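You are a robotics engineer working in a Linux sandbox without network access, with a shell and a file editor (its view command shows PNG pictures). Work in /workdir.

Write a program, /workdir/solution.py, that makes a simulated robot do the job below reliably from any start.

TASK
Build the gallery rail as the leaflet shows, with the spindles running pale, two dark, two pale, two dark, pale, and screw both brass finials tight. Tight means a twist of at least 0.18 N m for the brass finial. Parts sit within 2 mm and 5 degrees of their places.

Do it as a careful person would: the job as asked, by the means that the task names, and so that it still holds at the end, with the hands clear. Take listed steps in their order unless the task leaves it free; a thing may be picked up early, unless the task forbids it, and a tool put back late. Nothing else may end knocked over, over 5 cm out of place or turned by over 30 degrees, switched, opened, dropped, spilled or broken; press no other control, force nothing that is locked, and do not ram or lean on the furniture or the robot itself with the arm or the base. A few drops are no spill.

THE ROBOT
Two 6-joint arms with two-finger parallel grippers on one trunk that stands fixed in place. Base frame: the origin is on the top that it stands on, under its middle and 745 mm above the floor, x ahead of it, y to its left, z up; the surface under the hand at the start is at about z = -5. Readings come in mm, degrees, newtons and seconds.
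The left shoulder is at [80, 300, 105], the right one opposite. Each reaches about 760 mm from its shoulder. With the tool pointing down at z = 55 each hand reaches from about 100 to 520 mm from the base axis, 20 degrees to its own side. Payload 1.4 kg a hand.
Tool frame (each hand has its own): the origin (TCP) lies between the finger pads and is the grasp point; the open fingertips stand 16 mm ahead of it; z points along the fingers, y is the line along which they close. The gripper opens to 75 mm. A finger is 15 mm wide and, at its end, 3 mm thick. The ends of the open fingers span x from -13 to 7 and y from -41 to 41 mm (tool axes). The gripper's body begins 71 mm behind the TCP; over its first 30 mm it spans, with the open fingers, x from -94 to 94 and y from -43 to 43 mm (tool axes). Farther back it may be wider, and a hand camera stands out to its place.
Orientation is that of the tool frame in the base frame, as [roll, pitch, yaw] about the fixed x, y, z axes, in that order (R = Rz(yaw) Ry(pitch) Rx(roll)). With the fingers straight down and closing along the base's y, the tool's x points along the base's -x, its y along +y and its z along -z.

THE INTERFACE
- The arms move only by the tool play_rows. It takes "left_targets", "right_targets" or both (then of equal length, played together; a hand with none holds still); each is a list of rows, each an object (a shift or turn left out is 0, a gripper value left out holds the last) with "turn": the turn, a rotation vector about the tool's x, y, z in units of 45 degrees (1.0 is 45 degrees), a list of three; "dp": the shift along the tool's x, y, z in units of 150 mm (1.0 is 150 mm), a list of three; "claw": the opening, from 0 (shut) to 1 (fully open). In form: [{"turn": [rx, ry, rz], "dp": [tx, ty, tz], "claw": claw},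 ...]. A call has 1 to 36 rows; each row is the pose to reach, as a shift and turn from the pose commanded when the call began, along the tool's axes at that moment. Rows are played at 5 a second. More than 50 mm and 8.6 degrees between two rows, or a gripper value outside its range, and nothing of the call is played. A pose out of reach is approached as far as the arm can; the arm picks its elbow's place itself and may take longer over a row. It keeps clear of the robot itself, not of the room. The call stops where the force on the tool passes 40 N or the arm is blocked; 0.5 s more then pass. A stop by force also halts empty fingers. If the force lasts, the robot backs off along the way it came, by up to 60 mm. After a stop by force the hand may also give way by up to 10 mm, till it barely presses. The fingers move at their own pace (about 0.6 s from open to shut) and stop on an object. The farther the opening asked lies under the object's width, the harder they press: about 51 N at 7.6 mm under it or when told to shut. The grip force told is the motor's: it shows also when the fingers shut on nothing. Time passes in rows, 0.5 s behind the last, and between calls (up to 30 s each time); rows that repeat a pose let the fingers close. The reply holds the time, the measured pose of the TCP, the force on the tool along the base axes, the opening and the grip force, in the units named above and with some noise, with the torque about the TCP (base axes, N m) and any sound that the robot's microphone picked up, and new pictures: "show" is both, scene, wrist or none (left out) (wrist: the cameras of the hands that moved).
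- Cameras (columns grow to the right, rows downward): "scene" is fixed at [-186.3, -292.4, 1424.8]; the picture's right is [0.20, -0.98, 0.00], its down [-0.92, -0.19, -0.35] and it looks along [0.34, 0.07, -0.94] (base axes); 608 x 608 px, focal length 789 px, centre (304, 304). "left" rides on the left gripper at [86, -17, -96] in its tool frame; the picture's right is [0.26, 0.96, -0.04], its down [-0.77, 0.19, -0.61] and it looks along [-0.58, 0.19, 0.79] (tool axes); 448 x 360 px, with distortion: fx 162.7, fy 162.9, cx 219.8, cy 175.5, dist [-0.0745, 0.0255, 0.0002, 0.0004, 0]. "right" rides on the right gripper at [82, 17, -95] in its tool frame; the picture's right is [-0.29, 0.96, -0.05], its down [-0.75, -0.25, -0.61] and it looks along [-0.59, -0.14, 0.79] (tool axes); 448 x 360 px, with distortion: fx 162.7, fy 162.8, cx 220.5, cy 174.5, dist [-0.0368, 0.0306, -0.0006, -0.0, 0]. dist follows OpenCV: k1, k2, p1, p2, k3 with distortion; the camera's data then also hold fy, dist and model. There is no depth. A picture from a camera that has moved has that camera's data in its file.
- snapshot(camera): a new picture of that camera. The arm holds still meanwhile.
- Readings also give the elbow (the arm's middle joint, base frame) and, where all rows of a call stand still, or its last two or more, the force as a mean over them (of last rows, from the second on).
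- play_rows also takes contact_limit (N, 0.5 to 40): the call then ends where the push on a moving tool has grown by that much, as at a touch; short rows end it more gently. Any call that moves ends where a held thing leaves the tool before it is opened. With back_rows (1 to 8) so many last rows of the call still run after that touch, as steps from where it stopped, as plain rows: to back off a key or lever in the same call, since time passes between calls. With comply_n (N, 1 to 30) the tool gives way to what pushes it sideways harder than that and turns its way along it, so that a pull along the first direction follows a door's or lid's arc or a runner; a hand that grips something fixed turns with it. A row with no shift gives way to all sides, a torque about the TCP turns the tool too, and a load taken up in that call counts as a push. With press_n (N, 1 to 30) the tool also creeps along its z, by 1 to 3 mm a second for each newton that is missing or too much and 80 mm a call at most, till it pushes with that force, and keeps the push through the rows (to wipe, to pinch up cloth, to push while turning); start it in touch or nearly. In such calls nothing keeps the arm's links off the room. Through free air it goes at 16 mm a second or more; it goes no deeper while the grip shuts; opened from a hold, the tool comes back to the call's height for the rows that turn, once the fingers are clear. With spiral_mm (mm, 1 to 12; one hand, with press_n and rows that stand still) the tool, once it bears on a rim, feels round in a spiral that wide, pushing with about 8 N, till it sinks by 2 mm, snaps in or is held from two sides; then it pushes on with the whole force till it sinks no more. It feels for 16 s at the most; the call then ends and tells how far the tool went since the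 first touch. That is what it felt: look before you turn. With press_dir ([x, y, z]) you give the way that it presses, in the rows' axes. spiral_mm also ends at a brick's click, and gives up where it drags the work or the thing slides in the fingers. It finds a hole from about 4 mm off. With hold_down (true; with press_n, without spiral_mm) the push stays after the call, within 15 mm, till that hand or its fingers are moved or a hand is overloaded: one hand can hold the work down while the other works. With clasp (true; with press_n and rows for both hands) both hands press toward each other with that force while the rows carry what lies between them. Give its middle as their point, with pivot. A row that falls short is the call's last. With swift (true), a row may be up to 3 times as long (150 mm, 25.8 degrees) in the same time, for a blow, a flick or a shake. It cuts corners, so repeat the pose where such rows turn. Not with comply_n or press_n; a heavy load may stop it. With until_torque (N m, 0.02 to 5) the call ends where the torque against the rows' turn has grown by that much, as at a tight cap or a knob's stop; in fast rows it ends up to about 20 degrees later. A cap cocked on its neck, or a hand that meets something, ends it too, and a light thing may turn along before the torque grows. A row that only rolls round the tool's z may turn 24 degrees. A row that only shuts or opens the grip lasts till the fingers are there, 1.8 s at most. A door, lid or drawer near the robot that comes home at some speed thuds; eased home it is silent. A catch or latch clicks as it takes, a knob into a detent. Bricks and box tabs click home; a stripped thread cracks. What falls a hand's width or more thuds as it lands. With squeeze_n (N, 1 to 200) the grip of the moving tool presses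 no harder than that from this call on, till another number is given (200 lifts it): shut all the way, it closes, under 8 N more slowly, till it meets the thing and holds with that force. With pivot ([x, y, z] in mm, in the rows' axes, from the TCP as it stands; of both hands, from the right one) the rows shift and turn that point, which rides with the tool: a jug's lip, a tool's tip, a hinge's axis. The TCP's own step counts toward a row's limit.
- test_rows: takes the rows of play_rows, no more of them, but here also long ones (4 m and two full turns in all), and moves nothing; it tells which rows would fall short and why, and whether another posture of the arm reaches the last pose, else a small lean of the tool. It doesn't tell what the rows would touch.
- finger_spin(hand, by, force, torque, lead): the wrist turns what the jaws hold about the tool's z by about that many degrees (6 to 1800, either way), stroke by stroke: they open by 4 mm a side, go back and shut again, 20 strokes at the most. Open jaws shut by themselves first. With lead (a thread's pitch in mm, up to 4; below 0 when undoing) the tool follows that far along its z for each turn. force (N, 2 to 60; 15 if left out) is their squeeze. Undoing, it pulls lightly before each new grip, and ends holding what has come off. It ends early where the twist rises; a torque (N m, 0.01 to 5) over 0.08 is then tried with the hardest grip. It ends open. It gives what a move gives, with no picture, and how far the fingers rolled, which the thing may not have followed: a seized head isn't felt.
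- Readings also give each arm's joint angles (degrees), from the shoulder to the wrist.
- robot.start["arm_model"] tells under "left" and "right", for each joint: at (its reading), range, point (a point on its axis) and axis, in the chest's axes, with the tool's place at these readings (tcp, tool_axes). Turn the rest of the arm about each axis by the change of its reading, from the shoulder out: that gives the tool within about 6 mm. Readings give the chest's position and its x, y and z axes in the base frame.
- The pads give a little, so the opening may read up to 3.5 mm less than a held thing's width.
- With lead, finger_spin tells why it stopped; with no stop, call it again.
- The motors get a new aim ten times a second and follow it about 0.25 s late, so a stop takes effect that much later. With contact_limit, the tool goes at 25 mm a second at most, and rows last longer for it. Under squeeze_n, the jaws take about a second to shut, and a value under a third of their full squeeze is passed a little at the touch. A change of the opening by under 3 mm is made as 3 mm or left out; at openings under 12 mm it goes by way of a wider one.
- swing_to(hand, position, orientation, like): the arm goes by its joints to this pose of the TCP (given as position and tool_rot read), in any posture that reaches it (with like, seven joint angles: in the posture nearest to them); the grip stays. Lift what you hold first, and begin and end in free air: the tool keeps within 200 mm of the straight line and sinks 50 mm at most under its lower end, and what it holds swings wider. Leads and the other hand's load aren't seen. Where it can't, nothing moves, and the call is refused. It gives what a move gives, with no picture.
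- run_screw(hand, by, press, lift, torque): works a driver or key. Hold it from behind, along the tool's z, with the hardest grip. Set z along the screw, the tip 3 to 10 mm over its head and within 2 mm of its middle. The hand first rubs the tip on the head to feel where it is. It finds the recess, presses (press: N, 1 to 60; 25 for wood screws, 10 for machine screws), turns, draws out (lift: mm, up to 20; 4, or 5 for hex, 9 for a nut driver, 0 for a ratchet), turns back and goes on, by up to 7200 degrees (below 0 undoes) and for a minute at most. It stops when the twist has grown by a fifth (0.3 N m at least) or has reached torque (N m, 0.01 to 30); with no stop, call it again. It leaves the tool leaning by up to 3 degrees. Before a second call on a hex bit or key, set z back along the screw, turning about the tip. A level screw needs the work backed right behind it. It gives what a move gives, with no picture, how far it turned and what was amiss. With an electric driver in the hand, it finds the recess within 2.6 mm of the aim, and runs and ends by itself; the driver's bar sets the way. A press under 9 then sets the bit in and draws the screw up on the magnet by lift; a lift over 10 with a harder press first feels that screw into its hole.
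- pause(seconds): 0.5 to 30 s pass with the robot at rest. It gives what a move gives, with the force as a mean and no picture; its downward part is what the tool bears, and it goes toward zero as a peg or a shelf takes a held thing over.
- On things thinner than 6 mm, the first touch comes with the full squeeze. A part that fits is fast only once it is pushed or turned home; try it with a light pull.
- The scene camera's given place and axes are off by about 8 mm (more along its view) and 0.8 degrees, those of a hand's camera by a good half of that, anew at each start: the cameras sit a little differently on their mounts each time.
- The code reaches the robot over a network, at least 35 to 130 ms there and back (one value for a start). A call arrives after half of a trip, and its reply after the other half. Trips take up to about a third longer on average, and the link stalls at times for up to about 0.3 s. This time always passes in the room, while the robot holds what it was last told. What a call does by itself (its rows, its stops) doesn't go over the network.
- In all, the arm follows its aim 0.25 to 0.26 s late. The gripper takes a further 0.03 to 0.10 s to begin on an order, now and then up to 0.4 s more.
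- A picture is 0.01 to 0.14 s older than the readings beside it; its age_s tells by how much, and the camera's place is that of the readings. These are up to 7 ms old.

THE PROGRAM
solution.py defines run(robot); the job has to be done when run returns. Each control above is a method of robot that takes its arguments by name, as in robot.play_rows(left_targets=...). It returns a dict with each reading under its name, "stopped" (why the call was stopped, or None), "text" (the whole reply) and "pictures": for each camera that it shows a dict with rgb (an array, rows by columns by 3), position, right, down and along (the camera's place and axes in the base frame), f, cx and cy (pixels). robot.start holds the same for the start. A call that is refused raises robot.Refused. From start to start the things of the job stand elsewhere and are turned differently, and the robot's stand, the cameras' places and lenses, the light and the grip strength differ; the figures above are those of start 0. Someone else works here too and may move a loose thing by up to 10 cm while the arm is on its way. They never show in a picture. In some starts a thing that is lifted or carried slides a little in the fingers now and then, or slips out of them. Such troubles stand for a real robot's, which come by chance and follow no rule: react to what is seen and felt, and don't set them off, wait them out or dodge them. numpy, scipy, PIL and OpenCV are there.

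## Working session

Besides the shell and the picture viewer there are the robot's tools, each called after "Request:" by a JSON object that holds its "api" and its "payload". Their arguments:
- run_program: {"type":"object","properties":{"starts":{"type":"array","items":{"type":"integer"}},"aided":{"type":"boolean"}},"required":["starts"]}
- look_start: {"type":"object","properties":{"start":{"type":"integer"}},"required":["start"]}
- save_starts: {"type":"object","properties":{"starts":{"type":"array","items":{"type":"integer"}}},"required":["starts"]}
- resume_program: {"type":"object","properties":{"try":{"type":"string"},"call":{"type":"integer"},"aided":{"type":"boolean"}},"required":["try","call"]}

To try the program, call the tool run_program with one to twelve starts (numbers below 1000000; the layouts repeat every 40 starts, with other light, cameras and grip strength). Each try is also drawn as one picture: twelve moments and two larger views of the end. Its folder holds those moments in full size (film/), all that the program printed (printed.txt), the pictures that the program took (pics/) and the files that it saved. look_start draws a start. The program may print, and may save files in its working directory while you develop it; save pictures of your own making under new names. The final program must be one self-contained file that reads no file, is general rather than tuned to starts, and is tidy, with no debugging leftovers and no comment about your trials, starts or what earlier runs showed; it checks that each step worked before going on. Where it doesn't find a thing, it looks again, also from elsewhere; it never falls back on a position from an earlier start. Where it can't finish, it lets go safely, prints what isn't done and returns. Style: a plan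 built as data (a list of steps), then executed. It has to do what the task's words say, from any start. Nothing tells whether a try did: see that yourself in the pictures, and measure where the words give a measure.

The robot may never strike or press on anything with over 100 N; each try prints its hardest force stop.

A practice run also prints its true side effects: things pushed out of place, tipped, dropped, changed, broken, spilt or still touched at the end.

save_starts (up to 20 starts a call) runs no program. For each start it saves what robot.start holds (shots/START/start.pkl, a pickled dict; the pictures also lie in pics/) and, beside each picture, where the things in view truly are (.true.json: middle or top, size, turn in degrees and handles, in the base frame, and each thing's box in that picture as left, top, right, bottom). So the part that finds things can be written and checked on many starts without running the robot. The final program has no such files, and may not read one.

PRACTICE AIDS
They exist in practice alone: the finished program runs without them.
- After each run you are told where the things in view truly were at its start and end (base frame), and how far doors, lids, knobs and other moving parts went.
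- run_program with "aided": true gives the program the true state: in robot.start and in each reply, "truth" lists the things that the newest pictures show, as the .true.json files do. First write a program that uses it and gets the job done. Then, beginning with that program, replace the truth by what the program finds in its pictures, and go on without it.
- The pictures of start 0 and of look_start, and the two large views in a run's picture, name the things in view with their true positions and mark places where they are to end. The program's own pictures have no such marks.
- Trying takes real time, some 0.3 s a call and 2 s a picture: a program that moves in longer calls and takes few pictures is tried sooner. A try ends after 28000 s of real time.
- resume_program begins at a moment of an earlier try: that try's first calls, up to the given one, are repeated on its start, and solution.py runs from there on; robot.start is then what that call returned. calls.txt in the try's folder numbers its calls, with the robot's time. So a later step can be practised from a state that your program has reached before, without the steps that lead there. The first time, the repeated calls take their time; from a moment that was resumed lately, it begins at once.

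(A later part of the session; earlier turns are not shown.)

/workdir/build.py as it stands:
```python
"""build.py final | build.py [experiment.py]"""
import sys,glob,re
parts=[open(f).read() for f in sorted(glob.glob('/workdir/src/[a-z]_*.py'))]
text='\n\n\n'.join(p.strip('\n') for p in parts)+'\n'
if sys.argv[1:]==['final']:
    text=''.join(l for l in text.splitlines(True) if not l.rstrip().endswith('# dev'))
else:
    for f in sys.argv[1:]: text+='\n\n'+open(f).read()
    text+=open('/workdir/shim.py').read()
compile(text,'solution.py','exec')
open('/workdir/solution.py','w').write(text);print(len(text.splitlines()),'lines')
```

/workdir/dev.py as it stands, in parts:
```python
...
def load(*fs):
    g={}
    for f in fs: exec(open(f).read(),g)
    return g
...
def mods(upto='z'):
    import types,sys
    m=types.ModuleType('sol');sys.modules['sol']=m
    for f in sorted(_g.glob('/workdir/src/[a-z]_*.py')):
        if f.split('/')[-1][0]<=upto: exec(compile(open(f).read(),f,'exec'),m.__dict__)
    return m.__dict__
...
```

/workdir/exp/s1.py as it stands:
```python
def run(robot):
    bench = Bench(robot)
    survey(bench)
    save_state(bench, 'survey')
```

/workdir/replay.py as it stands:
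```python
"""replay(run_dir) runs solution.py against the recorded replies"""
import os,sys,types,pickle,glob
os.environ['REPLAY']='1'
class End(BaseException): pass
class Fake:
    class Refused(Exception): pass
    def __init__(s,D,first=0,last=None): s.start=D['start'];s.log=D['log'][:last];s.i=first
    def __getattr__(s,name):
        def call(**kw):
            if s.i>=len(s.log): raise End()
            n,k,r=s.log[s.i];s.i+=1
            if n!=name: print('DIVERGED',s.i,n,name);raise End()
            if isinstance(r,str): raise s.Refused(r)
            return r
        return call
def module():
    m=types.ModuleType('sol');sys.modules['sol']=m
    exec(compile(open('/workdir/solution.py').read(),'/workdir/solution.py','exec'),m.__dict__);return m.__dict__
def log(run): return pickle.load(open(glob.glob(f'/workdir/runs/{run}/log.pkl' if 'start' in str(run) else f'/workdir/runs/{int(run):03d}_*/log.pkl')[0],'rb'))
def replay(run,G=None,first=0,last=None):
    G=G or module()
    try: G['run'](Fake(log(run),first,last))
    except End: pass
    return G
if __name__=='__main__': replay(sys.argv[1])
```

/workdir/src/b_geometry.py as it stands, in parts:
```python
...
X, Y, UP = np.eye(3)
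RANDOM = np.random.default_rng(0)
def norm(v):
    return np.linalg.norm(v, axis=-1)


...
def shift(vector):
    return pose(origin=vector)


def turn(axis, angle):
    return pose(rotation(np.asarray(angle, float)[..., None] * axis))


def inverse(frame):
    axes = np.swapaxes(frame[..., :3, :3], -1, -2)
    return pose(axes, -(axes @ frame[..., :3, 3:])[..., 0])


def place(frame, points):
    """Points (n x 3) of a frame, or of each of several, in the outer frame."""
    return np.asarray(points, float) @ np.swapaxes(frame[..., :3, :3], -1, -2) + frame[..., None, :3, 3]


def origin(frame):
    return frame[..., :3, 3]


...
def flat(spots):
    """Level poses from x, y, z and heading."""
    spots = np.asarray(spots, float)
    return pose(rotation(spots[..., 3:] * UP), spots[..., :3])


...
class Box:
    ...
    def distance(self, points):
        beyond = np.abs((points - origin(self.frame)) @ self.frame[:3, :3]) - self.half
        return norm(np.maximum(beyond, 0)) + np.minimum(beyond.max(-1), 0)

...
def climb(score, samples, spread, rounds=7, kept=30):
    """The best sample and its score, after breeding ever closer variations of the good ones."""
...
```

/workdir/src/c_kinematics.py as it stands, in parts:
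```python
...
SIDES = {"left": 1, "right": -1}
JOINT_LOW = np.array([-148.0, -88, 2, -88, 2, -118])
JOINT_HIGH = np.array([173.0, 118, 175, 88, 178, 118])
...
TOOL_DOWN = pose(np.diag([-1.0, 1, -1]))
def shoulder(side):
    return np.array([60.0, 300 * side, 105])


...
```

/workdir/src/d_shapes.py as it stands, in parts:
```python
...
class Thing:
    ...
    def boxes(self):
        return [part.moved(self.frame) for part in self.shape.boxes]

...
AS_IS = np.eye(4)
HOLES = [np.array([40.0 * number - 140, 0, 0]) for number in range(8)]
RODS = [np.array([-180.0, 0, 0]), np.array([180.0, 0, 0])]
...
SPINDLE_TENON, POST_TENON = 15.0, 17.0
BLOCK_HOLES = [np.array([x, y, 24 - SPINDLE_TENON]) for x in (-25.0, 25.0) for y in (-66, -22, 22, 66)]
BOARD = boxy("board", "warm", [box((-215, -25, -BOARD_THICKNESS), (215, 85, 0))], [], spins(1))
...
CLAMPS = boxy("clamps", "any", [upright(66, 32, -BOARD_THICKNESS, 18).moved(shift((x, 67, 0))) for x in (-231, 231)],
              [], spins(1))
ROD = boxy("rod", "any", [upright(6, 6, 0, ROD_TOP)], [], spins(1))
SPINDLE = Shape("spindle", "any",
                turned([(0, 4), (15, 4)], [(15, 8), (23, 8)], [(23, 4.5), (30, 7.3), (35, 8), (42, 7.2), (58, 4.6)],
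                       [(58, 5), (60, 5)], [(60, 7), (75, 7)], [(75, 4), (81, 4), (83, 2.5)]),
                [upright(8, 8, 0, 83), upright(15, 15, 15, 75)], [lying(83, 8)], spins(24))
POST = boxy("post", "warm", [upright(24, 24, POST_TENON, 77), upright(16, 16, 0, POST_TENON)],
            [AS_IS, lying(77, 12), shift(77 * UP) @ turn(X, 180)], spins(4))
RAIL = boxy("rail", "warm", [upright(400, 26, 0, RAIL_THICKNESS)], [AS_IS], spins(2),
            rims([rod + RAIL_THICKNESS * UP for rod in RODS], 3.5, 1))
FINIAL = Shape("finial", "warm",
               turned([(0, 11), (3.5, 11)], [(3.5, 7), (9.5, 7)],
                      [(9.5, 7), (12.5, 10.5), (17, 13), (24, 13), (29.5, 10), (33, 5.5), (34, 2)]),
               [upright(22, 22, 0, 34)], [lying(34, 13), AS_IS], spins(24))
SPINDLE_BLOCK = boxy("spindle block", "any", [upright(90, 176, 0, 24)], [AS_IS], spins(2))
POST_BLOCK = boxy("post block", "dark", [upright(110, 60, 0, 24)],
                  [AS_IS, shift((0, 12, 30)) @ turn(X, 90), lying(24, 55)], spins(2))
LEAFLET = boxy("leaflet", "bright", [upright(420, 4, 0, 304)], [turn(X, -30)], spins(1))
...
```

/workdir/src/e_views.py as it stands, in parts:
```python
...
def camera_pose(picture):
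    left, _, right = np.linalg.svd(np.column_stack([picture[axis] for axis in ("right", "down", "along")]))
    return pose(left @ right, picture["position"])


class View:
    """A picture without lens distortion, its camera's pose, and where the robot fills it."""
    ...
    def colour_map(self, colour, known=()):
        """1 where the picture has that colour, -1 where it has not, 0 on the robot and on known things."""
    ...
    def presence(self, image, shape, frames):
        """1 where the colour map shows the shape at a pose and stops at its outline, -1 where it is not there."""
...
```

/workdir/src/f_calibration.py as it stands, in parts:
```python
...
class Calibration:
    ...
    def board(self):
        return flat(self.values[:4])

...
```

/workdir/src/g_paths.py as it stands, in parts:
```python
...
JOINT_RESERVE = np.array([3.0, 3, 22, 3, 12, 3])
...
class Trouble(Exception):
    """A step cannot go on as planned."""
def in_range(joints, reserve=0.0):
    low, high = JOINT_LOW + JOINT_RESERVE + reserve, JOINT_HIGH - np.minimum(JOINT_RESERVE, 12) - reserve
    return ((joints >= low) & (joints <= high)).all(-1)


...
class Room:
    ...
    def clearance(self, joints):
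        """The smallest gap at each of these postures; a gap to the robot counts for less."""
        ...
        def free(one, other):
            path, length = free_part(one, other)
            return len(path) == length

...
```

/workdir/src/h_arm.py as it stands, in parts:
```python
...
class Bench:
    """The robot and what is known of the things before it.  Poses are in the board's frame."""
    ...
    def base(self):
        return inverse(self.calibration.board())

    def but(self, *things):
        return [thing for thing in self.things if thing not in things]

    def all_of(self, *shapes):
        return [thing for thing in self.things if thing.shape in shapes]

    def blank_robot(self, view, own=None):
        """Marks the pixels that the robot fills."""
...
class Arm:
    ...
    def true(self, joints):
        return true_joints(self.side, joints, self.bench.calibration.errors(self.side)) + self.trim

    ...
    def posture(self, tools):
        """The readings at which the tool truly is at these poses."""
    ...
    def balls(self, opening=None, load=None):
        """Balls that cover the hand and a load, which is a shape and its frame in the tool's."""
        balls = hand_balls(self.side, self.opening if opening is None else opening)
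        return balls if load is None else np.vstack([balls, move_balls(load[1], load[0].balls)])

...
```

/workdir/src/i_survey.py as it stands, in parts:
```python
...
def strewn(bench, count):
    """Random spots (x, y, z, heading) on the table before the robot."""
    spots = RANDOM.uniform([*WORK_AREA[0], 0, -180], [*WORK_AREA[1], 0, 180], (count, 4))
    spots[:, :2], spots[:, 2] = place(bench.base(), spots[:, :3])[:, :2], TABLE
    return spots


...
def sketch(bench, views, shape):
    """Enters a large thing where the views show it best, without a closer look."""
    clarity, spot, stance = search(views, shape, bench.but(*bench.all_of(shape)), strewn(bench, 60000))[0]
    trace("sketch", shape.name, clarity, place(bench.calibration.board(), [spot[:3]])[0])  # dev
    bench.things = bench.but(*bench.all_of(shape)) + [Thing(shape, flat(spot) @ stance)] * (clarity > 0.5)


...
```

Request:
{"api": "run_program", "payload": {"starts": [9,31,7,2], "aided": true}}

```text
start 9: the program ran to its end; ended at 20 s after 16 calls; force stops 0; side effects: none; picture: runs/009_start9/film.png
truly, at the start (base frame, mm): ash spindle middle [418.0, 261.0, 45.0], turned -145.0 degrees; walnut spindle middle [331.0, 249.0, 45.0], turned -55.0 degrees; walnut spindle middle [288.0, 244.0, 45.0], turned -119.0 degrees; ash spindle middle [368.0, 305.0, 45.0], turned 48.0 degrees; ash spindle middle [281.0, 293.0, 45.0], turned 54.0 degrees; walnut spindle middle [412.0, 310.0, 45.0], turned -163.0 degrees; walnut spindle middle [325.0, 299.0, 45.0], turned -108.0 degrees; ash spindle middle [375.0, 255.0, 45.0], turned -154.0 degrees; gallery post middle [278.0, -424.0, 33.0], turned -60.0 degrees; gallery post middle [432.0, -207.0, 33.0], turned -142.0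 degrees; top rail middle [214.0, -57.0, 3.0], turned 88.0 degrees; brass finial middle [295.0, -523.0, 8.0], turned -8.0 degrees; brass finial middle [282.0, -363.0, 8.0], turned -25.0 degrees; spindle block middle [350.0, 277.0, 7.0], turned -83.0 degrees; post block middle [488.0, -451.0, 7.0], turned -35.0 degrees; gallery rail leaflet middle [605.0, 42.0, 127.0], turned -86.0 degrees
truly, at the end (base frame, mm): ash spindle middle [418.0, 261.0, 45.0], turned -145.0 degrees; walnut spindle middle [331.0, 249.0, 45.0], turned -55.0 degrees; walnut spindle middle [288.0, 244.0, 45.0], turned -119.0 degrees; ash spindle middle [368.0, 305.0, 45.0], turned 48.0 degrees; ash spindle middle [281.0, 293.0, 45.0], turned 54.0 degrees; walnut spindle middle [412.0, 310.0, 45.0], turned -163.0 degrees; walnut spindle middle [325.0, 299.0, 45.0], turned -108.0 degrees; ash spindle middle [375.0, 255.0, 45.0], turned -154.0 degrees; gallery post middle [278.0, -424.0, 33.0], turned -60.0 degrees; gallery post middle [432.0, -207.0, 33.0], turned -142.0 degrees; top rail middle [214.0, -57.0, 3.0], turned 88.0 degrees; brass finial middle [295.0, -523.0, 8.0], turned -8.0 degrees; brass finial middle [282.0, -363.0, 8.0], turned -25.0 degrees; spindle block middle [350.0, 277.0, 7.0], turned -83.0 degrees; post block middle [488.0, -451.0, 7.0], turned -35.0 degrees
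CRASH TypeError("can't multiply sequence by non-int of type 'numpy.bool'")

start 31: the program ran to its end; ended at 20 s after 16 calls; force stops 0; side effects: none; picture: runs/009_start31/film.png
truly, at the start (base frame, mm): ash spindle middle [231.0, 111.0, 44.0], turned -10.0 degrees; walnut spindle middle [297.0, 225.0, 44.0], turned 156.0 degrees; walnut spindle middle [188.0, 136.0, 44.0], turned 21.0 degrees; ash spindle middle [210.0, 174.0, 44.0], turned -35.0 degrees; ash spindle middle [232.0, 212.0, 44.0], turned 3.0 degrees; walnut spindle middle [275.0, 187.0, 44.0], turned 156.0 degrees; walnut spindle middle [253.0, 149.0, 44.0], turned -48.0 degrees; ash spindle middle [254.0, 250.0, 44.0], turned -20.0 degrees; gallery post middle [419.0, -478.0, 32.0], turned 97.0 degrees; gallery post middle [409.0, -313.0, 32.0], turned -95.0 degrees; top rail middle [467.0, -103.0, 2.0], turned -43.0 degrees; brass finial middle [376.0, -538.0, 7.0], turned 101.0 degrees; brass finial middle [715.0, -312.0, 7.0], turned -131.0 degrees; spindle block middle [242.0, 180.0, 6.0], turned -30.0 degrees; post block middle [608.0, -412.0, 6.0], turned -27.0 degrees; gallery rail leaflet middle [600.0, -36.0, 126.0], turned -48.0 degrees
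truly, at the end (base frame, mm): ash spindle middle [231.0, 111.0, 44.0], turned -10.0 degrees; walnut spindle middle [297.0, 225.0, 44.0], turned 156.0 degrees; walnut spindle middle [188.0, 136.0, 44.0], turned 21.0 degrees; ash spindle middle [210.0, 174.0, 44.0], turned -35.0 degrees; ash spindle middle [232.0, 212.0, 44.0], turned 3.0 degrees; walnut spindle middle [275.0, 187.0, 44.0], turned 156.0 degrees; walnut spindle middle [253.0, 149.0, 44.0], turned -48.0 degrees; ash spindle middle [254.0, 250.0, 44.0], turned -20.0 degrees; gallery post middle [419.0, -478.0, 32.0], turned 97.0 degrees; gallery post middle [409.0, -313.0, 32.0], turned -95.0 degrees; top rail middle [467.0, -103.0, 2.0], turned -43.0 degrees; brass finial middle [376.0, -538.0, 7.0], turned 101.0 degrees; brass finial middle [715.0, -312.0, 7.0], turned -131.0 degrees; spindle block middle [242.0, 180.0, 6.0], turned -30.0 degrees
CRASH TypeError("can't multiply sequence by non-int of type 'numpy.bool'")

start 7: the program ran to its end; ended at 20 s after 16 calls; force stops 0; side effects: none; picture: runs/009_start7/film.png
truly, at the start (base frame, mm): ash spindle middle [446.0, 205.0, 46.0], turned 117.0 degrees; walnut spindle middle [490.0, 201.0, 46.0], turned 167.0 degrees; walnut spindle middle [359.0, 214.0, 46.0], turned 174.0 degrees; ash spindle middle [407.0, 260.0, 46.0], turned 5.0 degrees; ash spindle middle [451.0, 255.0, 46.0], turned -13.0 degrees; walnut spindle middle [364.0, 264.0, 46.0], turned 75.0 degrees; walnut spindle middle [403.0, 210.0, 46.0], turned 141.0 degrees; ash spindle middle [495.0, 251.0, 46.0], turned 71.0 degrees; gallery post middle [460.0, -487.0, 8.0], turned 128.0 degrees; gallery post middle [231.0, -380.0, 34.0], turned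 -146.0 degrees; top rail middle [473.0, -124.0, 4.0], turned -95.0 degrees; brass finial middle [109.0, -465.0, 9.0], turned 120.0 degrees; brass finial middle [216.0, -243.0, 9.0], turned -53.0 degrees; spindle block middle [427.0, 233.0, 8.0], turned -96.0 degrees; post block middle [374.0, -439.0, 8.0], turned -101.0 degrees; gallery rail leaflet middle [622.0, -212.0, 128.0], turned -95.0 degrees
truly, at the end (base frame, mm): ash spindle middle [446.0, 205.0, 46.0], turned 117.0 degrees; walnut spindle middle [359.0, 214.0, 46.0], turned 174.0 degrees; ash spindle middle [407.0, 260.0, 46.0], turned 5.0 degrees; ash spindle middle [451.0, 255.0, 46.0], turned -13.0 degrees; walnut spindle middle [364.0, 264.0, 46.0], turned 75.0 degrees; walnut spindle middle [403.0, 210.0, 46.0], turned 141.0 degrees; ash spindle middle [495.0, 251.0, 46.0], turned 71.0 degrees; gallery post middle [460.0, -487.0, 8.0], turned 128.0 degrees; gallery post middle [231.0, -380.0, 34.0], turned -146.0 degrees; top rail middle [473.0, -124.0, 4.0], turned -95.0 degrees; brass finial middle [109.0, -465.0, 9.0], turned 120.0 degrees; brass finial middle [216.0, -243.0, 9.0], turned -53.0 degrees; post block middle [374.0, -439.0, 8.0], turned -101.0 degrees; spindle block middle [427.0, 233.0, 8.0], turned -96.0 degrees
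CRASH TypeError("can't multiply sequence by non-int of type 'numpy.bool'")

start 2: the program ran to its end; ended at 20 s after 16 calls; force stops 0; side effects: none; picture: runs/009_start2/film.png
truly, at the start (base frame, mm): ash spindle middle [148.0, -4.0, 42.0], turned 6.0 degrees; walnut spindle middle [211.0, -25.0, 42.0], turned -51.0 degrees; walnut spindle middle [249.0, -3.0, 42.0], turned -93.0 degrees; ash spindle middle [135.0, -70.0, 42.0], turned -101.0 degrees; ash spindle middle [186.0, 18.0, 42.0], turned -17.0 degrees; walnut spindle middle [110.0, -27.0, 42.0], turned -21.0 degrees; walnut spindle middle [173.0, -47.0, 42.0], turned 15.0 degrees; ash spindle middle [224.0, 40.0, 42.0], turned -121.0 degrees; gallery post middle [361.0, -380.0, 30.0], turned -122.0 degrees; gallery post middle [413.0, -548.0, 30.0], turned 166.0 degrees; top rail middle [458.0, -97.0, 0.0], turned -42.0 degrees; brass finial middle [696.0, -602.0, 5.0], turned 174.0 degrees; brass finial middle [494.0, -411.0, 5.0], turned -43.0 degrees; post block middle [676.0, -402.0, 4.0], turned -107.0 degrees; gallery rail leaflet middle [580.0, -19.0, 124.0], turned -46.0 degrees; spindle block middle [179.0, -15.0, 4.0], turned -60.0 degrees
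truly, at the end (base frame, mm): ash spindle middle [148.0, -4.0, 42.0], turned 6.0 degrees; walnut spindle middle [211.0, -25.0, 42.0], turned -51.0 degrees; walnut spindle middle [249.0, -3.0, 42.0], turned -93.0 degrees; ash spindle middle [135.0, -70.0, 42.0], turned -101.0 degrees; ash spindle middle [186.0, 18.0, 42.0], turned -17.0 degrees; walnut spindle middle [110.0, -27.0, 42.0], turned -21.0 degrees; walnut spindle middle [173.0, -47.0, 42.0], turned 15.0 degrees; ash spindle middle [224.0, 40.0, 42.0], turned -121.0 degrees; gallery post middle [361.0, -380.0, 30.0], turned -122.0 degrees; gallery post middle [413.0, -548.0, 30.0], turned 166.0 degrees; top rail middle [458.0, -97.0, 0.0], turned -42.0 degrees; brass finial middle [696.0, -602.0, 5.0], turned 174.0 degrees; brass finial middle [494.0, -411.0, 5.0], turned -43.0 degrees
CRASH TypeError("can't multiply sequence by non-int of type 'numpy.bool'")
```

```bash
cd /workdir && sed -i 's/\[Thing(shape, flat(spot) @ stance)\] \* (clarity > 0.5)/[Thing(shape, flat(spot) @ stance)][:int(clarity > 0.5)]/' src/i_survey.py && python build.py exp/s1.py && python replay.py 009_start31 | tail -5
```

```text
1323 lines
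[15 18s] right board 184 0.93 [-1.9  -0.49  2.97  6.85  6.31 -5.98] 1.93
[15 18s] left board 118 0.75 [ -1.87  -1.21  -1.46   6.35 -17.83   2.56] 3.02
[15 18s] right board 156 0.95 [ -1.05  -0.84   0.14  -1.78 -13.57  -5.02] 21.58
[16 18s] sketch leaflet 2.65 [529.68 -84.8   -6.95]
[16 18s] real 3 cpu 5
```

Request:
{"api": "run_program", "payload": {"starts": [31], "aided": true}}

```text
start 31: the program ran to its end; ended at 148 s after 66 calls; force stops 0; side effects: none; picture: runs/010_start31/film.png
truly, at the start (base frame, mm): ash spindle middle [231.0, 111.0, 44.0], turned -10.0 degrees; walnut spindle middle [297.0, 225.0, 44.0], turned 156.0 degrees; walnut spindle middle [188.0, 136.0, 44.0], turned 21.0 degrees; ash spindle middle [210.0, 174.0, 44.0], turned -35.0 degrees; ash spindle middle [232.0, 212.0, 44.0], turned 3.0 degrees; walnut spindle middle [275.0, 187.0, 44.0], turned 156.0 degrees; walnut spindle middle [253.0, 149.0, 44.0], turned -48.0 degrees; ash spindle middle [254.0, 250.0, 44.0], turned -20.0 degrees; gallery post middle [419.0, -478.0, 32.0], turned 97.0 degrees; gallery post middle [409.0, -313.0, 32.0], turned -95.0 degrees; top rail middle [467.0, -103.0, 2.0], turned -43.0 degrees; brass finial middle [376.0, -538.0, 7.0], turned 101.0 degrees; brass finial middle [715.0, -312.0, 7.0], turned -131.0 degrees; spindle block middle [242.0, 180.0, 6.0], turned -30.0 degrees; post block middle [608.0, -412.0, 6.0], turned -27.0 degrees; gallery rail leaflet middle [600.0, -36.0, 126.0], turned -48.0 degrees
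truly, at the end (base frame, mm): ash spindle middle [231.0, 111.0, 44.0], turned -10.0 degrees; walnut spindle middle [297.0, 225.0, 44.0], turned 156.0 degrees; walnut spindle middle [188.0, 136.0, 44.0], turned 21.0 degrees; ash spindle middle [210.0, 174.0, 44.0], turned -35.0 degrees; ash spindle middle [232.0, 212.0, 44.0], turned 3.0 degrees; walnut spindle middle [275.0, 187.0, 44.0], turned 156.0 degrees; walnut spindle middle [253.0, 149.0, 44.0], turned -48.0 degrees; ash spindle middle [254.0, 250.0, 44.0], turned -20.0 degrees; gallery post middle [419.0, -478.0, 32.0], turned 97.0 degrees; gallery post middle [409.0, -313.0, 32.0], turned -95.0 degrees; top rail middle [467.0, -103.0, 2.0], turned -43.0 degrees; brass finial middle [376.0, -538.0, 7.0], turned 101.0 degrees; brass finial middle [715.0, -312.0, 7.0], turned -131.0 degrees; post block middle [608.0, -412.0, 6.0], turned -27.0 degrees; spindle block middle [242.0, 180.0, 6.0], turned -30.0 degrees
```

```bash
cd /workdir && cat runs/010_start31/trace.txt | cut -c1-200
```

```text
[15 18s] board [ 352.41 -167.4     0.    -47.89] 2.33
[15 18s] right board 187 0.94 [-1.75 -0.63  2.76  5.35  6.18 -5.42] 1.54
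[15 18s] left board 136 0.84 [ -1.42  -1.36  -1.4    8.31 -16.48   2.47] 2.88
[15 18s] right board 152 0.93 [ -1.    -0.53  -0.15  -1.66 -13.69  -4.08] 15.41
[16 18s] sketch leaflet 2.73 [525.85 -82.57  -7.06]
[18 26s] left board 188 1.0 [  0.47   0.33  -0.2    0.24 -11.24  11.62] 2.57
[19 32s] left fell short [-0.18  2.27 -4.19  2.16 -0.93  0.04]
[21 33s] left board 164 0.99 [-0.09  0.66 -0.05 -2.29  8.29 -2.18] 6.89
[23 38s] left board 181 0.94 [-1.19 -0.09  0.22  0.42 -1.88  2.99] 17.59
[25 40s] left board 211 1.0 [ 0.42 -0.32  0.49  1.81  2.87  0.18] 6.44
[27 47s] left board 207 1.0 [-0.25 -0.3   0.31  1.84  0.34  6.06] 5.94
[29 52s] left board 182 0.99 [-0.01  0.13 -0.16 -1.73  0.02 -1.1 ] 2.81
[32 60s] right board 148 0.97 [-0.33 -1.69 -0.07  4.    0.51  0.93] 11.33
[34 64s] right board 142 1.0 [-0.56  1.47 -0.13 -4.07  0.2  -2.18] 10.39
[36 71s] right board 119 1.0 [-0.52  0.58 -0.02 -2.18 -1.22 -0.16] 17.03
[38 74s] right board 128 1.0 [-1.61  0.54  0.2  -0.59 -5.44 -2.32] 11.95
[40 77s] right board 111 0.92 [-0.59 -0.41  0.17  1.55 -3.73 -3.96] 14.53
[42 83s] right board 189 1.0 [-0.12  0.06 -0.07 -0.47  0.02  1.04] 3.8
[42 83s] calibration [ 358.72 -167.08   23.37  -48.72] [-0.88 -0.43 -0.36  0.87  1.05 -1.86  0.07  0.1   0.2   0.04  0.12  0.2  -0.8   4.07  1.07] [ 1.06  0.11 -0.2  -0.92  0.77  4.56  0.01 -0.05 -0.0
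[42 83s] sketch leaflet 7.35 [531.85 -90.35  -4.63]
[42 83s] sketch post block 11.9 [ 612.64 -399.81   -4.63]
[42 83s] candidate rail 11.03 [468.69 -92.98  -4.63]
[44 90s] right board 150 1.0 [ 0.11 -0.01 -0.13 -0.59  1.43  0.15] 4.08
[46 92s] right board 159 1.0 [ 0.25 -0.01 -0.01  1.42 -0.6  -0.62] 4.33
[46 92s]    ? rail 1 0 1.94 [[76, 0.59], [160, 1.0]] 6.09 1.22
[46 92s] found rail [469.73 -95.36   2.93] 1.0
[46 92s] candidate spindle block 6.39 [236.46 189.14  -5.07]
[48 97s] right board 127 0.89 [ 0.29  0.8  -0.03 -1.62  0.38 -0.03] 17.42
[50 102s]    ? spindle block 1 0 1.67 [[120, 0.8], [96, 0.74]] 3.17 1.16
[50 102s] found spindle block [239.86 188.38   6.62] 1.0
[50 102s] candidate post 14.61 [ 413.42 -305.66   -5.38]
[52 111s] right board 105 1.0 [-0.61  0.25  0.1   0.74 -3.4  -1.22] 8.62
[54 113s] right board 148 0.94 [-0.61  0.33 -0.05  0.   -2.76 -1.35] 7.45
[54 113s]    ? post 1 0 2.0 [[93, 1.0], [85, 0.85]] 5.27 1.37
[54 113s]    ? post 1 30 2.0 [[55, 0.54], [61, 0.61]] 6.87 1.01
[54 113s]    ? post 1 60 2.0 [[94, 1.0], [84, 0.84]] 5.44 1.37
[54 113s]    ? post -1 0 1.82 [[9, 0.1], [61, 0.64]] 3.41 0.78
[54 113s]    ? post -1 30 1.82 [[26, 0.33], [60, 0.63]] 5.33 0.88
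[54 113s]    ? post -1 60 1.82 [[23, 0.28], [58, 0.6]] 2.27 0.87
[54 113s]    ? post 0 0 1.77 [[27, 0.5], [15, 0.31]] 10.04 0.75
[54 113s]    ? post 0 180 1.77 [[8, 0.17], [15, 0.26]] 1.34 0.61
[54 113s]    ? finial 1 0 1.91 [[21, 0.53], [17, 0.38]] 4.57 0.88
[54 113s]    ? finial 0 0 1.82 [[15, 0.29], [15, 0.25]] 0.93 0.72
[54 113s]    ? finial 0 180 1.82 [[9, 0.18], [16, 0.3]] 3.74 0.63
[54 113s] found post [ 412.72 -304.83   33.24] 1.0
[54 113s] candidate finial 13.51 [ 719.95 -299.4    -5.26]
[58 128s] right board 24 1.0 [-0.03 -0.05 -0.26 -1.87  3.13 -0.93] 10.1
[58 128s]    ? post 0 0 1.13 [[12, 0.18], [15, 0.22]] 1.38 0.47
[58 128s]    ? post 0 180 1.13 [[12, 0.16], [14, 0.22]] 27.41 0.2
[58 128s]    ? finial 0 0 2.0 [[29, 0.64], [32, 0.57]] 2.7 1.08
[58 128s]    ? finial 0 180 2.0 [[22, 0.51], [24, 0.38]] 11.36 0.83
[58 128s]    ? finial 1 0 1.98 [[18, 0.43], [18, 0.34]] 8.73 0.79
[58 128s] found finial [ 719.84 -300.11    7.74] 0.0
[58 128s] candidate post 8.44 [ 426.02 -470.57   -5.26]
[60 137s] right board 29 0.97 [-0.33  0.13  0.22 -0.79 -2.81 -0.76] 3.23
[62 140s] right board 54 1.0 [-0.57 -0.27  0.21  1.   -3.77 -3.5 ] 10.26
[62 140s]    ? post 1 0 2.0 [[93, 0.98], [88, 0.91]] 5.68 1.39
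[62 140s]    ? post 1 30 2.0 [[68, 0.71], [90, 0.93]] 3.81 1.28
[62 140s]    ? post 1 60 2.0 [[57, 0.6], [85, 0.94]] 5.81 1.21
[62 140s]    ? post -1 0 1.86 [[66, 0.67], [79, 0.84]] 10.52 1.12
[62 140s]    ? post -1 30 1.86 [[62, 0.64], [28, 0.31]] 4.56 0.89
[62 140s]    ? post -1 60 1.86 [[66, 0.67], [78, 0.83]] 13.91 1.08
[62 140s]    ? post 0 0 0.86 [[53, 0.58], [7, 0.08]] 17.81 0.35
[62 140s]    ? post 0 180 0.86 [[35, 0.43], [3, 0.03]] 6.2 0.37
[62 140s]    ? finial 1 0 1.75 [[21, 0.44], [11, 0.25]] 5.05 0.72
[62 140s]    ? finial 0 0 1.74 [[13, 0.23], [17, 0.29]] 3.74 0.66
[62 140s]    ? finial 0 180 1.74 [[18, 0.34], [16, 0.29]] 5.41 0.69
[62 140s] found post [ 426.29 -474.25   33.35] 1.0
[62 140s] candidate finial 7.62 [ 387.91 -536.72   -5.15]
[64 144s] right board 25 0.86 [-0.76 -0.03  0.37 -1.51 -3.92 -3.78] 14.62
[66 148s]    ? finial 0 0 2.0 [[24, 0.38], [29, 0.5]] 5.14 0.89
[66 148s]    ? finial 0 180 2.0 [[35, 0.56], [43, 0.66]] 4.4 1.06
[66 148s]    ? finial 1 0 2.0 [[15, 0.34], [16, 0.3]] 2.75 0.79
[66 148s] found finial [ 382.81 -532.1     7.85] 0.0
[66 148s] state survey
[66 148s] real 116 cpu 38
```

```bash
cd /workdir && cat > mkdb.py <<'E'
from dev import *
import json,types
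globals().update(mods())
trace=lambda *a:None
import sys;sys.modules['sol'].trace=trace;sys.modules['sol'].seen=trace
DB={};ims=[]
for s in range(40):
    st=pickle.load(open(f'shots/{s}/start.pkl','rb'))
    b=Bench(types.SimpleNamespace(start=st))
    T={}
    for c in ('scene','left','right'):
        for t in json.load(open(f'shots/{s}/pics/000_{c}.true.json'))['things']: T[(t['name'],tuple(t['centre']))]=t
    z=min(t['foot_top_z'][0] for t in T.values())
    views=[]
    for c in ('scene','left','right'):
        p=st['pictures'][c];v=View(p,b.base()@camera_pose(p));b.blank_robot(v,next((a for a in b.arms if a.name==c),None));views.append(v)
    images=[v.colour_map('warm') for v in views]
    spots=RANDOM.uniform([100,-500,z+5,-150],[600,500,z+5,-30],(12000,4))
    spot,cl=climb(lambda x:sum(w*v.presence(i,BOARD,flat(x)) for w,v,i in zip((2,1,1),views,images)),spots,[20,20,0,6])
    spot[2]=z+28;DB[s]=dict(board=spot,things=list(T.values()))
    B=flat(spot);r=[round(min(norm(p[:2]-shoulder(k)[:2]) for k in (1,-1))) for p in place(B,[RODS[0],0*X,RODS[1]])]
    print(s,spot.round(),round(cl,1),r,end=' | ' if s%2==0 else '\n')
pickle.dump(DB,open('db.pkl','wb'))
E
python mkdb.py
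```

```text
0 [ 270. -189.   23.  -86.] 1.5 [351, 238, 233] | 1 [ 238. -149.   26. -105.] 1.7 [354, 233, 134]
2 [ 421. -265.   20.  -47.] 2.0 [290, 362, 493] | 3 [ 407. -270.   27.  -53.] 2.5 [296, 348, 469]
4 [289.  22.  27. -75.] 2.2 [211, 361, 313] | 5 [ 265. -258.   28.  -98.] 2.8 [319, 209, 225]
6 [ 354. -125.   24.  -83.] 2.4 [367, 343, 316] | 7 [ 265. -155.   24.  -95.] 1.8 [353, 251, 191]
8 [ 353.  170.   18. -101.] 2.2 [330, 321, 391] | 9 [300. -83.  23. -91.] 2.4 [316, 323, 240]
10 [ 356. -199.   22.  -76.] 1.9 [375, 313, 347] | 11 [334. -10.  27. -79.] 2.2 [275, 398, 327]
12 [ 312. -213.   27.  -91.] 1.9 [369, 267, 267] | 13 [ 362. -151.   21.  -78.] 2.3 [382, 336, 339]
14 [311. 262.  24. -93.] 2.1 [296, 254, 326] | 15 [261. -32.  19. -75.] 1.7 [221, 335, 265]
16 [ 369. -225.   22.  -77.] 1.7 [368, 318, 362] | 17 [295. 212.  23. -75.] 1.8 [207, 251, 385]
18 [317. 168.  26. -90.] 1.8 [260, 289, 387] | 19 [ 341. -139.   25.  -91.] 2.3 [383, 324, 280]
20 [321. -71.  24. -96.] 1.8 [341, 347, 246] | 21 [ 282.   47.   24. -102.] 1.8 [272, 337, 250]
22 [ 291. -235.   24.  -84.] 2.5 [324, 240, 274] | 23 [317. -36.  25. -84.] 2.4 [284, 368, 290]
24 [ 306. -247.   20.  -96.] 2.5 [352, 251, 259] | 25 [347. -96.  19. -84.] 2.3 [345, 352, 307]
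26 [333. -45.  22. -80.] 1.9 [293, 374, 315] | 27 [ 259. -284.   24. -100.] 2.1 [300, 199, 233]
28 [312. 260.  23. -92.] 2.1 [294, 256, 331] | 29 [325. -25.  27. -89.] 2.0 [298, 382, 285]
30 [ 362. -159.   21.  -79.] 2.0 [389, 334, 338] | 31 [ 345. -169.   22.  -50.] 2.2 [317, 313, 401]
32 [ 278. -208.   19.  -96.] 2.7 [361, 237, 216] | 33 [311. -72.  25. -95.] 2.2 [328, 339, 241]
34 [ 347. -101.   20.  -76.] 2.5 [333, 350, 331] | 35 [355. 190.  28. -91.] 2.1 [307, 315, 411]
36 [344. -90.  26. -78.] 2.4 [327, 353, 323] | 37 [ 342. -247.   27.  -59.] 2.0 [282, 287, 387]
38 [298. -98.  20. -93.] 2.4 [330, 312, 231] | 39 [ 301. -219.   28.  -92.] 2.0 [359, 254, 255]
```

```bash
cd /workdir && cat > src/j_routes.py <<'E'

# ----------------------------------------------------------------------------- choosing grips

STAND_OFF = 55.0


@dataclass
class Handling:
    """The ways to hold a kind of thing."""
    holds: np.ndarray           # tool frames in the thing's frame
    costs: np.ndarray
    width: float                # what the gripper reads on it
    opening: float              # how far the fingers open around it


def handling(spots, leans, short, width, opening, leaning_cost=1 / 20):
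    """Holds at these points of a thing; a negative lean brings the camera down, for a good view."""
    choices = list(itertools.product(spots, leans))
    holds = np.array([shift(spot) @ TOOL_DOWN @ turn(Y, lean) @ shift(-short * UP) for spot, lean in choices])
    costs = [abs(lean + 10) * leaning_cost * (2 if lean > 0 else 1) + norm(spot - spots[0]) / 20 for spot, lean in choices]
    return Handling(holds, np.array(costs), width, opening)


HANDLING = {
    SPINDLE: handling([66 * UP], (-60, -45, -30, -15, 0, 12), 0, 13.2, 30),
    POST: handling([58 * UP], (-90, -60, -45, -30, -15, 0, 15, 30), 3, 23.5, 50),
    RAIL: handling([np.array([along, 0, 20.0]) for along in (0, -30, 30, -60, 60)], (-20, -10, 0, 10), 0, 25.4, 50),
    FINIAL: handling([20.5 * UP], (-90, -65, -50, -40, -20, 0, 20, 40, 65, 90), 7, 25.5, 52, leaning_cost=0),
}


@dataclass
class Site:
    """Where a thing rests, and how far it has to rise to come free."""
    frame: np.ndarray
    rise: float = 25.0


def strain(postures):
    """A cost for postures with joints near their ends."""
    room = np.minimum(postures - JOINT_LOW - JOINT_RESERVE, JOINT_HIGH - postures)
    return (np.maximum(1 - room / (15, 15, 25, 12, 25, 25), 0) ** 2).sum(-1) * 3


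def access(arm, thing, site, holds):
    """What it costs the arm to take or put the thing there, for each of its twins and each hold."""
    tools = site.frame @ thing.shape.twins[:, None] @ holds
    stations = [tools, tools @ shift(-STAND_OFF / 2 * UP), tools @ shift(-STAND_OFF * UP), shift(site.rise * UP) @ tools]
    postures = arm.posture(np.array(stations))
    good = in_range(postures, 2).all(0) & (tools[..., 2, 2] < -0.25)
    costs = np.full(good.shape, np.inf)
    if good.any():
        room = arm.room(HANDLING[thing.shape].opening, without=[thing])
        gaps = room.clearance(arm.true(postures[:, good].reshape(-1, 6))).reshape(len(stations), -1)
        tightness = np.where(gaps.min(0) > 1, 4 / np.maximum(gaps, 1).min(0) + 10 / np.maximum(gaps[2:], 1).min(0), np.inf)
        costs[good] = tightness + strain(postures[:, good]).max(0) + np.abs(postures[0][good][:, 5]) / 200
    return costs


def options(bench, thing, site):
    """The least cost of each hold for each arm."""
    return np.array([access(arm, thing, site, HANDLING[thing.shape].holds).min(0) for arm in bench.arms])


def resting_places(bench, thing, count):
    """Free places where the thing can be put down between two grips."""
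    if thing.shape is SPINDLE:
        seats = [shift(hole - SPINDLE_TENON * UP) for hole in HOLES]
        taken = np.array([origin(each.frame) for each in bench.all_of(SPINDLE)] + [origin(thing.frame)])
        return [Site(seat, SPINDLE_TENON + 12) for seat in seats if norm(taken - origin(seat)).min() > 10]
    spots = strewn(bench, 40 * count)
    base = place(bench.calibration.board(), spots[:, :3])
    reach = np.minimum(*(norm((base - shoulder(side))[:, :2]) for side in SIDES.values()))
    spots = spots[(reach > 220) & (reach < 430) & (base[:, 0] > 130) & (np.abs(base[:, 1]) < 560)]
    stances = thing.shape.stances[:2]
    frames = flat(spots) @ np.array([stances[number % len(stances)] for number in range(len(spots))])
    points = place(frames, thing.shape.balls[:, :3])
    gaps = np.min([part.distance(points).min(-1) for each in bench.but(thing) for part in each.boxes()], 0)
    return [Site(frame) for frame in frames[gaps > (35 if thing.shape is RAIL else 60)][:count]]


def route(bench, thing, start, goal, allowed=0.0):
    """The first leg of the cheapest way to bring a thing from one site to another: arm, hold and site."""
    costs = HANDLING[thing.shape].costs
    here, there = options(bench, thing, start) + costs, options(bench, thing, goal) + costs + allowed
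    legs = [((here + there).min(), here + there, goal)]
    if legs[0][0] > 12:
        sites = resting_places(bench, thing, 40)
        middles = [options(bench, thing, site) + costs / 2 for site in sites]
        onward = np.array([(middle + there).min() for middle in middles])
        for site, middle, rest in zip(sites, middles, onward):
            detours = [(middle + other).min() + further + 8 for other, further in zip(middles, onward)]
            legs.append(((here + middle).min() + min(rest, *detours) + 8, here + middle, site))
    total, choices, site = min(legs, key=lambda leg: leg[0])
    if not np.isfinite(total):
        raise Trouble(f"no arm can bring the {thing.shape.name} to its place")
    arm, hold = np.unravel_index(choices.argmin(), choices.shape)
    trace("route", thing.shape.name, total, bench.arms[arm].name, hold, "direct" if site is goal else origin(site.frame))  # dev
    return bench.arms[arm], HANDLING[thing.shape].holds[hold], site
E
cat > plantest.py <<'E'
from dev import *
import json,types,sys,time
globals().update(mods())
LOG=[]
sys.modules['sol'].trace=lambda *a:LOG.append(a);sys.modules['sol'].seen=lambda v:0
DB=pickle.load(open('db.pkl','rb'))
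def world(s):
    st=pickle.load(open(f'shots/{s}/start.pkl','rb'));b=Bench(types.SimpleNamespace(start=st));b.calibration.values[:4]=DB[s]['board']
    b.things=[Thing(BOARD,AS_IS),Thing(CLAMPS,AS_IS)]+[Thing(ROD,shift(r)) for r in RODS];z=DB[s]['board'][2]-28
    for t in DB[s]['things']:
        n=t['name'];c=np.array(t['centre']);F=b.base()@flat([c[0],c[1],z,t['yaw']])
        if n=='spindle block':
            b.things+=[Thing(SPINDLE_BLOCK,F)]+[Thing(SPINDLE,F@shift(h)) for h in BLOCK_HOLES]
        if n=='top rail': b.things.append(Thing(RAIL,F))
        if n=='gallery post': b.things.append(Thing(POST,F@POST.stances[t['tilt']>45]))
        if n=='brass finial': b.things.append(Thing(FINIAL,F@FINIAL.stances[0]))
        if n=='post block': b.things.append(Thing(POST_BLOCK,F@POST_BLOCK.stances[0 if t['tilt']<45 else 1]))
        if 'leaflet' in n: b.things.append(Thing(LEAFLET,F@shift((0,-96,0))@LEAFLET.stances[0]))
    return b
def bring(b,t,goal,rise,allowed=0.):
    out=''
    start=Site(t.frame,rise)
    for k in range(4):
        try: arm,hold,site=route(b,t,start,goal,allowed)
        except Trouble: out+='FAIL';t.frame=goal.frame;break
        l=LOG[-1];lean=np.degrees(np.arctan2(*(inverse(TOOL_DOWN)@hold)[[0,2],2]))
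        out+=f'{l[3][0]}{lean:.0f}'+(f'({l[2]:.0f})' if l[2]>12 else '')+('' if site is goal else '>');t.frame=site.frame;start=site
        if site is goal: break
    return out
if __name__=='__main__':
  for s in (map(int,sys.argv[1:]) if sys.argv[1:] else range(40)):
    t0=time.time();b=world(s);o=[]
    sp=sorted(b.all_of(SPINDLE),key=lambda t:-t.frame[0,3])
    for t,h in zip(sp,HOLES[::-1]): o.append(bring(b,t,Site(shift(h-15*UP),27),27))
    o.append('|')
    for t,r in zip(b.all_of(POST),RODS): o.append(bring(b,t,Site(shift(r-17*UP),112),25))
    o.append('|');o.append(bring(b,b.all_of(RAIL)[0],Site(shift(60*UP),35),40));o.append('|')
    for t,r in zip(b.all_of(FINIAL),RODS): o.append(bring(b,t,Site(shift(r+80*UP),15),25))
    print(s,' '.join(o),f'{time.time()-t0:.0f}s',flush=True)
E
python plantest.py
```

```text
(no output)
```

```bash
cd /workdir && sed -i "s/^globals().update(mods())/globals().update({k:v for k,v in mods().items() if k!='__name__'})/" plantest.py && python plantest.py
```

```text
0 r-15 r-15 r-15 r-15 l-30 l-15 l-15 r-15 | r-15 FAIL | r-10 | r90(15)>r-65 FAIL 7s
1 r-30 r-30 l-30 l-30 l-15 l-15 l-15 l-15 | r-15 FAIL | r-10 | r-90(13)>r-65 4s
2 r-15 r-15 r-15 r-15 r-15 r-15 r-15 r-15 | r-30(13)>l-30 r-30 | r-10 | FAIL FAIL 7s
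3 r-15 r-15 r-15 r-15 r-15 r-15 r-15 r-15 | r-60(16)>l-30 r-30 | r-20 | r-65 r65 2s
4 l-30 l-15 l-15 l-15 l-15 l-15 l-15 l-15 | l-45 FAIL | l-20 | FAIL FAIL 7s
5 r-30 r-30 r-30 r-15 l-45 l-30 l-30 l-15 | r-15 | r-10 | r-90(15)>r-65 FAIL 6s
6 r-45 l-45 l-45 l-30 l-30 l-15 l-15 l-15 | l-30 FAIL | r-10 | r65 1s
7 l-45 l-45 l-30 l-30 l-15 l-15 l-15 l-15 | FAIL FAIL | r-10 | FAIL FAIL 8s
8 l-15 l-15 l-15 l-15 l-15 l-15 l-15 l-15 | l-30 r-15 | l-10 | FAIL r-65 4s
9 l-45 l-30 l-30 l-15 l-15 l-15 l-15 l-15 | r-30 FAIL | r-10 | r-90(14)>r-65 r-90(25)>l90(14)>l-65 10s
10 r-15 r-15 r-15 r-15 r-30 r-15 r-15 l-15 | r-30 r-30 | r-10 | FAIL r90(15)>r-65 7s
11 l-30 l-30 l-15 l-15 l-15 l-15 l-15 l-15 | l-15 FAIL | l-20 | FAIL 5s
12 r-15 r-15 r-15 r-30 r-15 r-15 l-30 l-15 | r0(13)>r-15 r-30 | FAIL | r-90(13)>r-65 r-65 5s
13 r-30 r-15 r-15 r-15 l-30 l-30 l-15 l-15 | r-30 FAIL | r10 | FAIL FAIL 8s
14 l-15 l-15 l-15 l-15 l-15 l-15 l-15 l-15 | l-15 l-30 | l-10 | FAIL l-65 4s
15 l-30 l-15 l-15 l-15 l-15 l-15 l-15 l-15 | l-15 FAIL | r-10 | r-90(14)>r-65 r-90(14)>r-65 8s
16 r-15 r-15 r-15 r-15 r-15 r-15 r-15 r-15 | r-30 r-30 | FAIL | r-65 r65 2s
17 l-15 l-15 l-15 l-15 l-15 l-15 l-15 l-15 | FAIL r-30 | FAIL | FAIL r65 6s
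18 l-15 l-15 l-15 l-15 l-15 l-15 l-15 l-15 | FAIL r-30 | l-10 | l65 r-90(14)>r-65 5s
19 r-30 r-30 l-45 l-30 l-30 l-15 l-15 l-15 | r-30 FAIL | r-10 | r-90(14)>l-65 r-65 5s
20 l-45 l-30 l-30 l-15 l-15 l-15 l-15 l-15 | FAIL FAIL | FAIL | r65 r-65 3s
21 l-15 l-15 l-15 l-30 l-15 l-15 l-15 l-15 | FAIL r-15 | r-20 | FAIL FAIL 7s
22 r-30 r-30 r-15 r-15 l-45 l-30 l-30 l-15 | r-15 r-15 | r-10 | r-90(13)>r-65 FAIL 8s
23 l-30 l-30 l-15 l-15 l-15 l-15 l-15 l-15 | FAIL FAIL | r-10 | r65(15)>r-65 r-65 5s
24 r-15 r-30 r-30 r-30 l-45 r-30 l-30 l-30 | r-15 r-15 | r-10 | r-65 r65 1s
25 l-45 l-45 l-30 l-30 l-30 l-15 l-15 l-15 | r-30 FAIL | r-10 | l90(15)>l-65 r-65 5s
26 l-45 l-30 l-30 l-15 l-15 l-15 l-15 l-15 | l-15 FAIL | r-20 | r65 FAIL 5s
27 r-15 r-15 r-15 r-15 r-15 r-15 r-15 r-30 | r-15 r-15 | r-10 | FAIL FAIL 7s
28 l-15 l-15 l-15 l-15 l-15 l-15 l-15 l-15 | l-15 l-15 | l-10 | l65 r-90(13)>r-65 5s
29 l-30 l-30 l-15 l-15 l-15 l-15 l-15 l-15 | r-15>l-15 r30 | r-20 | FAIL r-90(14)>r-65 8s
30 r-15 r-15 r-30 r-15 l-30 r-30 l-15 l-15 | l-15 FAIL | r-10 | r65 FAIL 5s
31 r-15 r-15 r-30 r-45 r-15 r-30 l-15 l-15 | r-30 r-30 | r-10 | r90(14)>r-65 FAIL 6s
32 r-15 r-15 r-30 r-15 l-30 l-30 l-15 l-15 | r-15 FAIL | r-10 | FAIL FAIL 7s
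33 l-45 l-30 l-30 l-15 l-15 l-15 l-15 l-15 | r-30 FAIL | r-10 | l-90(14)>l-65 r-90(14)>r-65 7s
34 r-30 r-30 l-30 l-30 l-15 l-15 l-15 l-15 | r-30 | l-20 | r-65 FAIL 4s
35 l-15 l-15 l-15 l-15 l-15 l-15 l-15 l-15 | FAIL r-30 | l-10 | r90(27)>r-90(14)>l-65 r-65 8s
36 l-45 l-45 l-30 l-30 l-15 l-15 l-15 l-15 | r-30 FAIL | r-20 | r-90(13)>r-65 r65 4s
37 r-30 r-15 r-15 r-15 r-30 r-30 r-15 r-15 | FAIL r-30 | r-10 | r90(21)>r-65 FAIL 6s
38 r-30 r-30 l-30 l-15 l-15 l-15 l-15 l-15 | r-30 FAIL | r-10 | FAIL r-65 4s
39 r-15 r-15 r-15 r-15 r-15 l-30 r-30 l-15 | r-30 FAIL | r-10 | r65 r65 2s
```

```bash
cd /workdir && cat > t6.py <<'E'
from plantest import *
def why(b,t,site):
    H=HANDLING[t.shape]
    for arm in b.arms:
        tools=site.frame@t.shape.twins[:,None]@H.holds
        st=[tools,tools@shift(-STAND_OFF*UP),shift(site.rise*UP)@tools];P=arm.posture(np.array(st))
        viol=np.maximum(JOINT_LOW+JOINT_RESERVE+2-P,P-JOINT_HIGH+np.minimum(JOINT_RESERVE,12)+2)
        room=arm.room(H.opening,without=[t])
        for h in range(len(H.holds)):
            v=viol[:,:,h].max((0,2));k=v.argmin()
            if v[k]<15:
                s_,j=np.unravel_index(viol[:,k,h].argmax(),(3,6))
                print(arm.name,h,'viol %.0f st%d J%d'%(v[k],s_,j+1),P[0,k,h].round(),room.clearance(P[:,k,h]).round(1))
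b=world(0);why(b,b.all_of(POST)[0],Site(shift(RODS[1]-17*UP),112))
print();t=b.all_of(FINIAL)[1];print(t.frame[:3,3]);why(b,t,Site(t.frame))
print();why(b,t,Site(shift(RODS[1]+80*UP),15))
b=world(12);t=b.all_of(RAIL)[0];print();why(b,t,Site(t.frame,40))
E
python t6.py
```

```text
left 0 viol -29 st1 J4 [ 67.  61.  73. -44.  71.  -0.] [-43. -43.  69.]
right 1 viol 2 st0 J3 [-38. -50. 163.  14.  54. -24.] [ 20.3 -18.9  10.2]
right 2 viol -10 st0 J3 [-29. -38. 151.  27.  67. -25.] [  1.8 -25.1  32.4]
right 3 viol -19 st2 J4 [-22. -25. 139.  38.  77. -23.] [ 4.4  4.6 51.5]
right 4 viol -7 st2 J4 [-17. -12. 127.  50.  85. -21.] [21.5 22.5 50.8]
right 5 viol 5 st2 J4 [-14.   2. 116.  62.  90. -18.] [21.5 21.5 40.5]
right 6 viol 2 st2 J4 [  5.  -9. 131.  59. 105. -89.] [ 21.5  21.8 112.7]
right 7 viol 1 st2 J4 [ 14.  -4. 133.  57. 119. -78.] [ 21.6  25.7 105.6]

[330.74 196.81 -15.  ]
right 0 viol -31 st1 J5 [-42.  48.  74.  40.  48.  26.] [-13.4  25.5  11.6]
right 9 viol 8 st1 J5 [-45.  56. 123. -89.  16. -90.] [-47.  -41.7 -33. ]

left 0 viol -38 st1 J4 [ 77.  53.  72. -36. 111.   0.] [16.5 16.5 31.5]
left 1 viol -4 st2 J3 [72. 60. 36. 18. 91.  0.] [22.7 55.1 29.8]
right 1 viol -8 st0 J3 [ 11. -53. 153.  27. 135.  28.] [22.4 12.4 29.6]
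right 2 viol -20 st0 J3 [ -0. -42. 141.  39. 120.  29.] [21.9 29.3 28.9]
right 3 viol -26 st1 J4 [-20. -38. 135.  43.  84.  -7.] [-0.1  9.2  8.9]
right 4 viol -11 st1 J4 [-18. -18. 118.  60.  88.  -6.] [22.4 38.5 29.2]
right 5 viol 6 st1 J4 [-10.  -2. 105.  77.  90. -44.] [22.3 80.1 29.8]
right 6 viol 0 st1 J4 [-42. -20. 126.  69.  71. 105.] [22.3 86.1 29.8]
right 7 viol -5 st0 J6 [  20.  -31.  142.   58.  129. -108.] [22.7 39.3 30.6]
right 8 viol -4 st1 J4 [ 32. -23. 155.  44. 155. -95.] [22.6 20.4 29.7]

right 0 viol -22 st1 J4 [ 18.  22. 101.  49.  71. -69.] [-15.9  26.8  15.1]
right 1 viol -18 st1 J4 [ 22.  25.  97.  54.  81. -66.] [-15.5  29.5  15.3]
right 2 viol -13 st1 J4 [ 26.  30.  91.  59.  90. -62.] [-14.  31.  16.]
right 3 viol -12 st0 J6 [  9.  22. 105.  51.  80. 101.] [-15.   30.2  16. ]
right 4 viol -21 st1 J4 [ 13.  21. 103.  50.  71. -74.] [-15.9  26.8  15.1]
right 5 viol -18 st1 J4 [ 18.  23. 100.  54.  81. -70.] [-15.5  29.5  15.3]
right 6 viol -14 st1 J4 [ 22.  27.  96.  57.  90. -66.] [-14.  31.  16.]
right 7 viol -9 st1 J4 [ 26.  31.  91.  62.  99. -62.] [-15.   30.2  16. ]
right 8 viol -23 st1 J4 [ 22.  24.  98.  49.  72. -65.] [-15.8  26.8  15.1]
right 9 viol -17 st1 J4 [ 26.  28.  93.  54.  81. -62.] [-15.5  29.5  15.3]
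right 10 viol -12 st0 J6 [  9.  21. 104.  55.  90. 101.] [-14.  31.  16.]
right 11 viol -17 st0 J6 [  4.  21. 106.  51.  80.  96.] [-15.   30.2  16. ]
right 12 viol -19 st1 J4 [  9.  20. 104.  52.  70. -79.] [-15.9  26.8  15.1]
right 13 viol -18 st1 J4 [ 13.  22. 102.  54.  80. -74.] [-15.5  29.5  15.3]
right 14 viol -15 st1 J4 [ 18.  25.  99.  56.  90. -70.] [-14.  31.  16.]
right 15 viol -11 st1 J4 [ 22.  29.  96.  60.  99. -66.] [-15.   30.2  16. ]
right 16 viol -23 st1 J4 [ 26.  27.  95.  49.  72. -60.] [-15.   26.8  15.1]
right 17 viol -16 st1 J4 [ 30.  31.  88.  56.  82. -58.] [-15.   29.5  15.3]
right 18 viol -17 st1 J4 [  4.  21. 105.  55.  90.  96.] [-14.  31.  16.]
right 19 viol -19 st1 J4 [ -1.  21. 107.  52.  80.  91.] [-15.   30.2  16. ]
```

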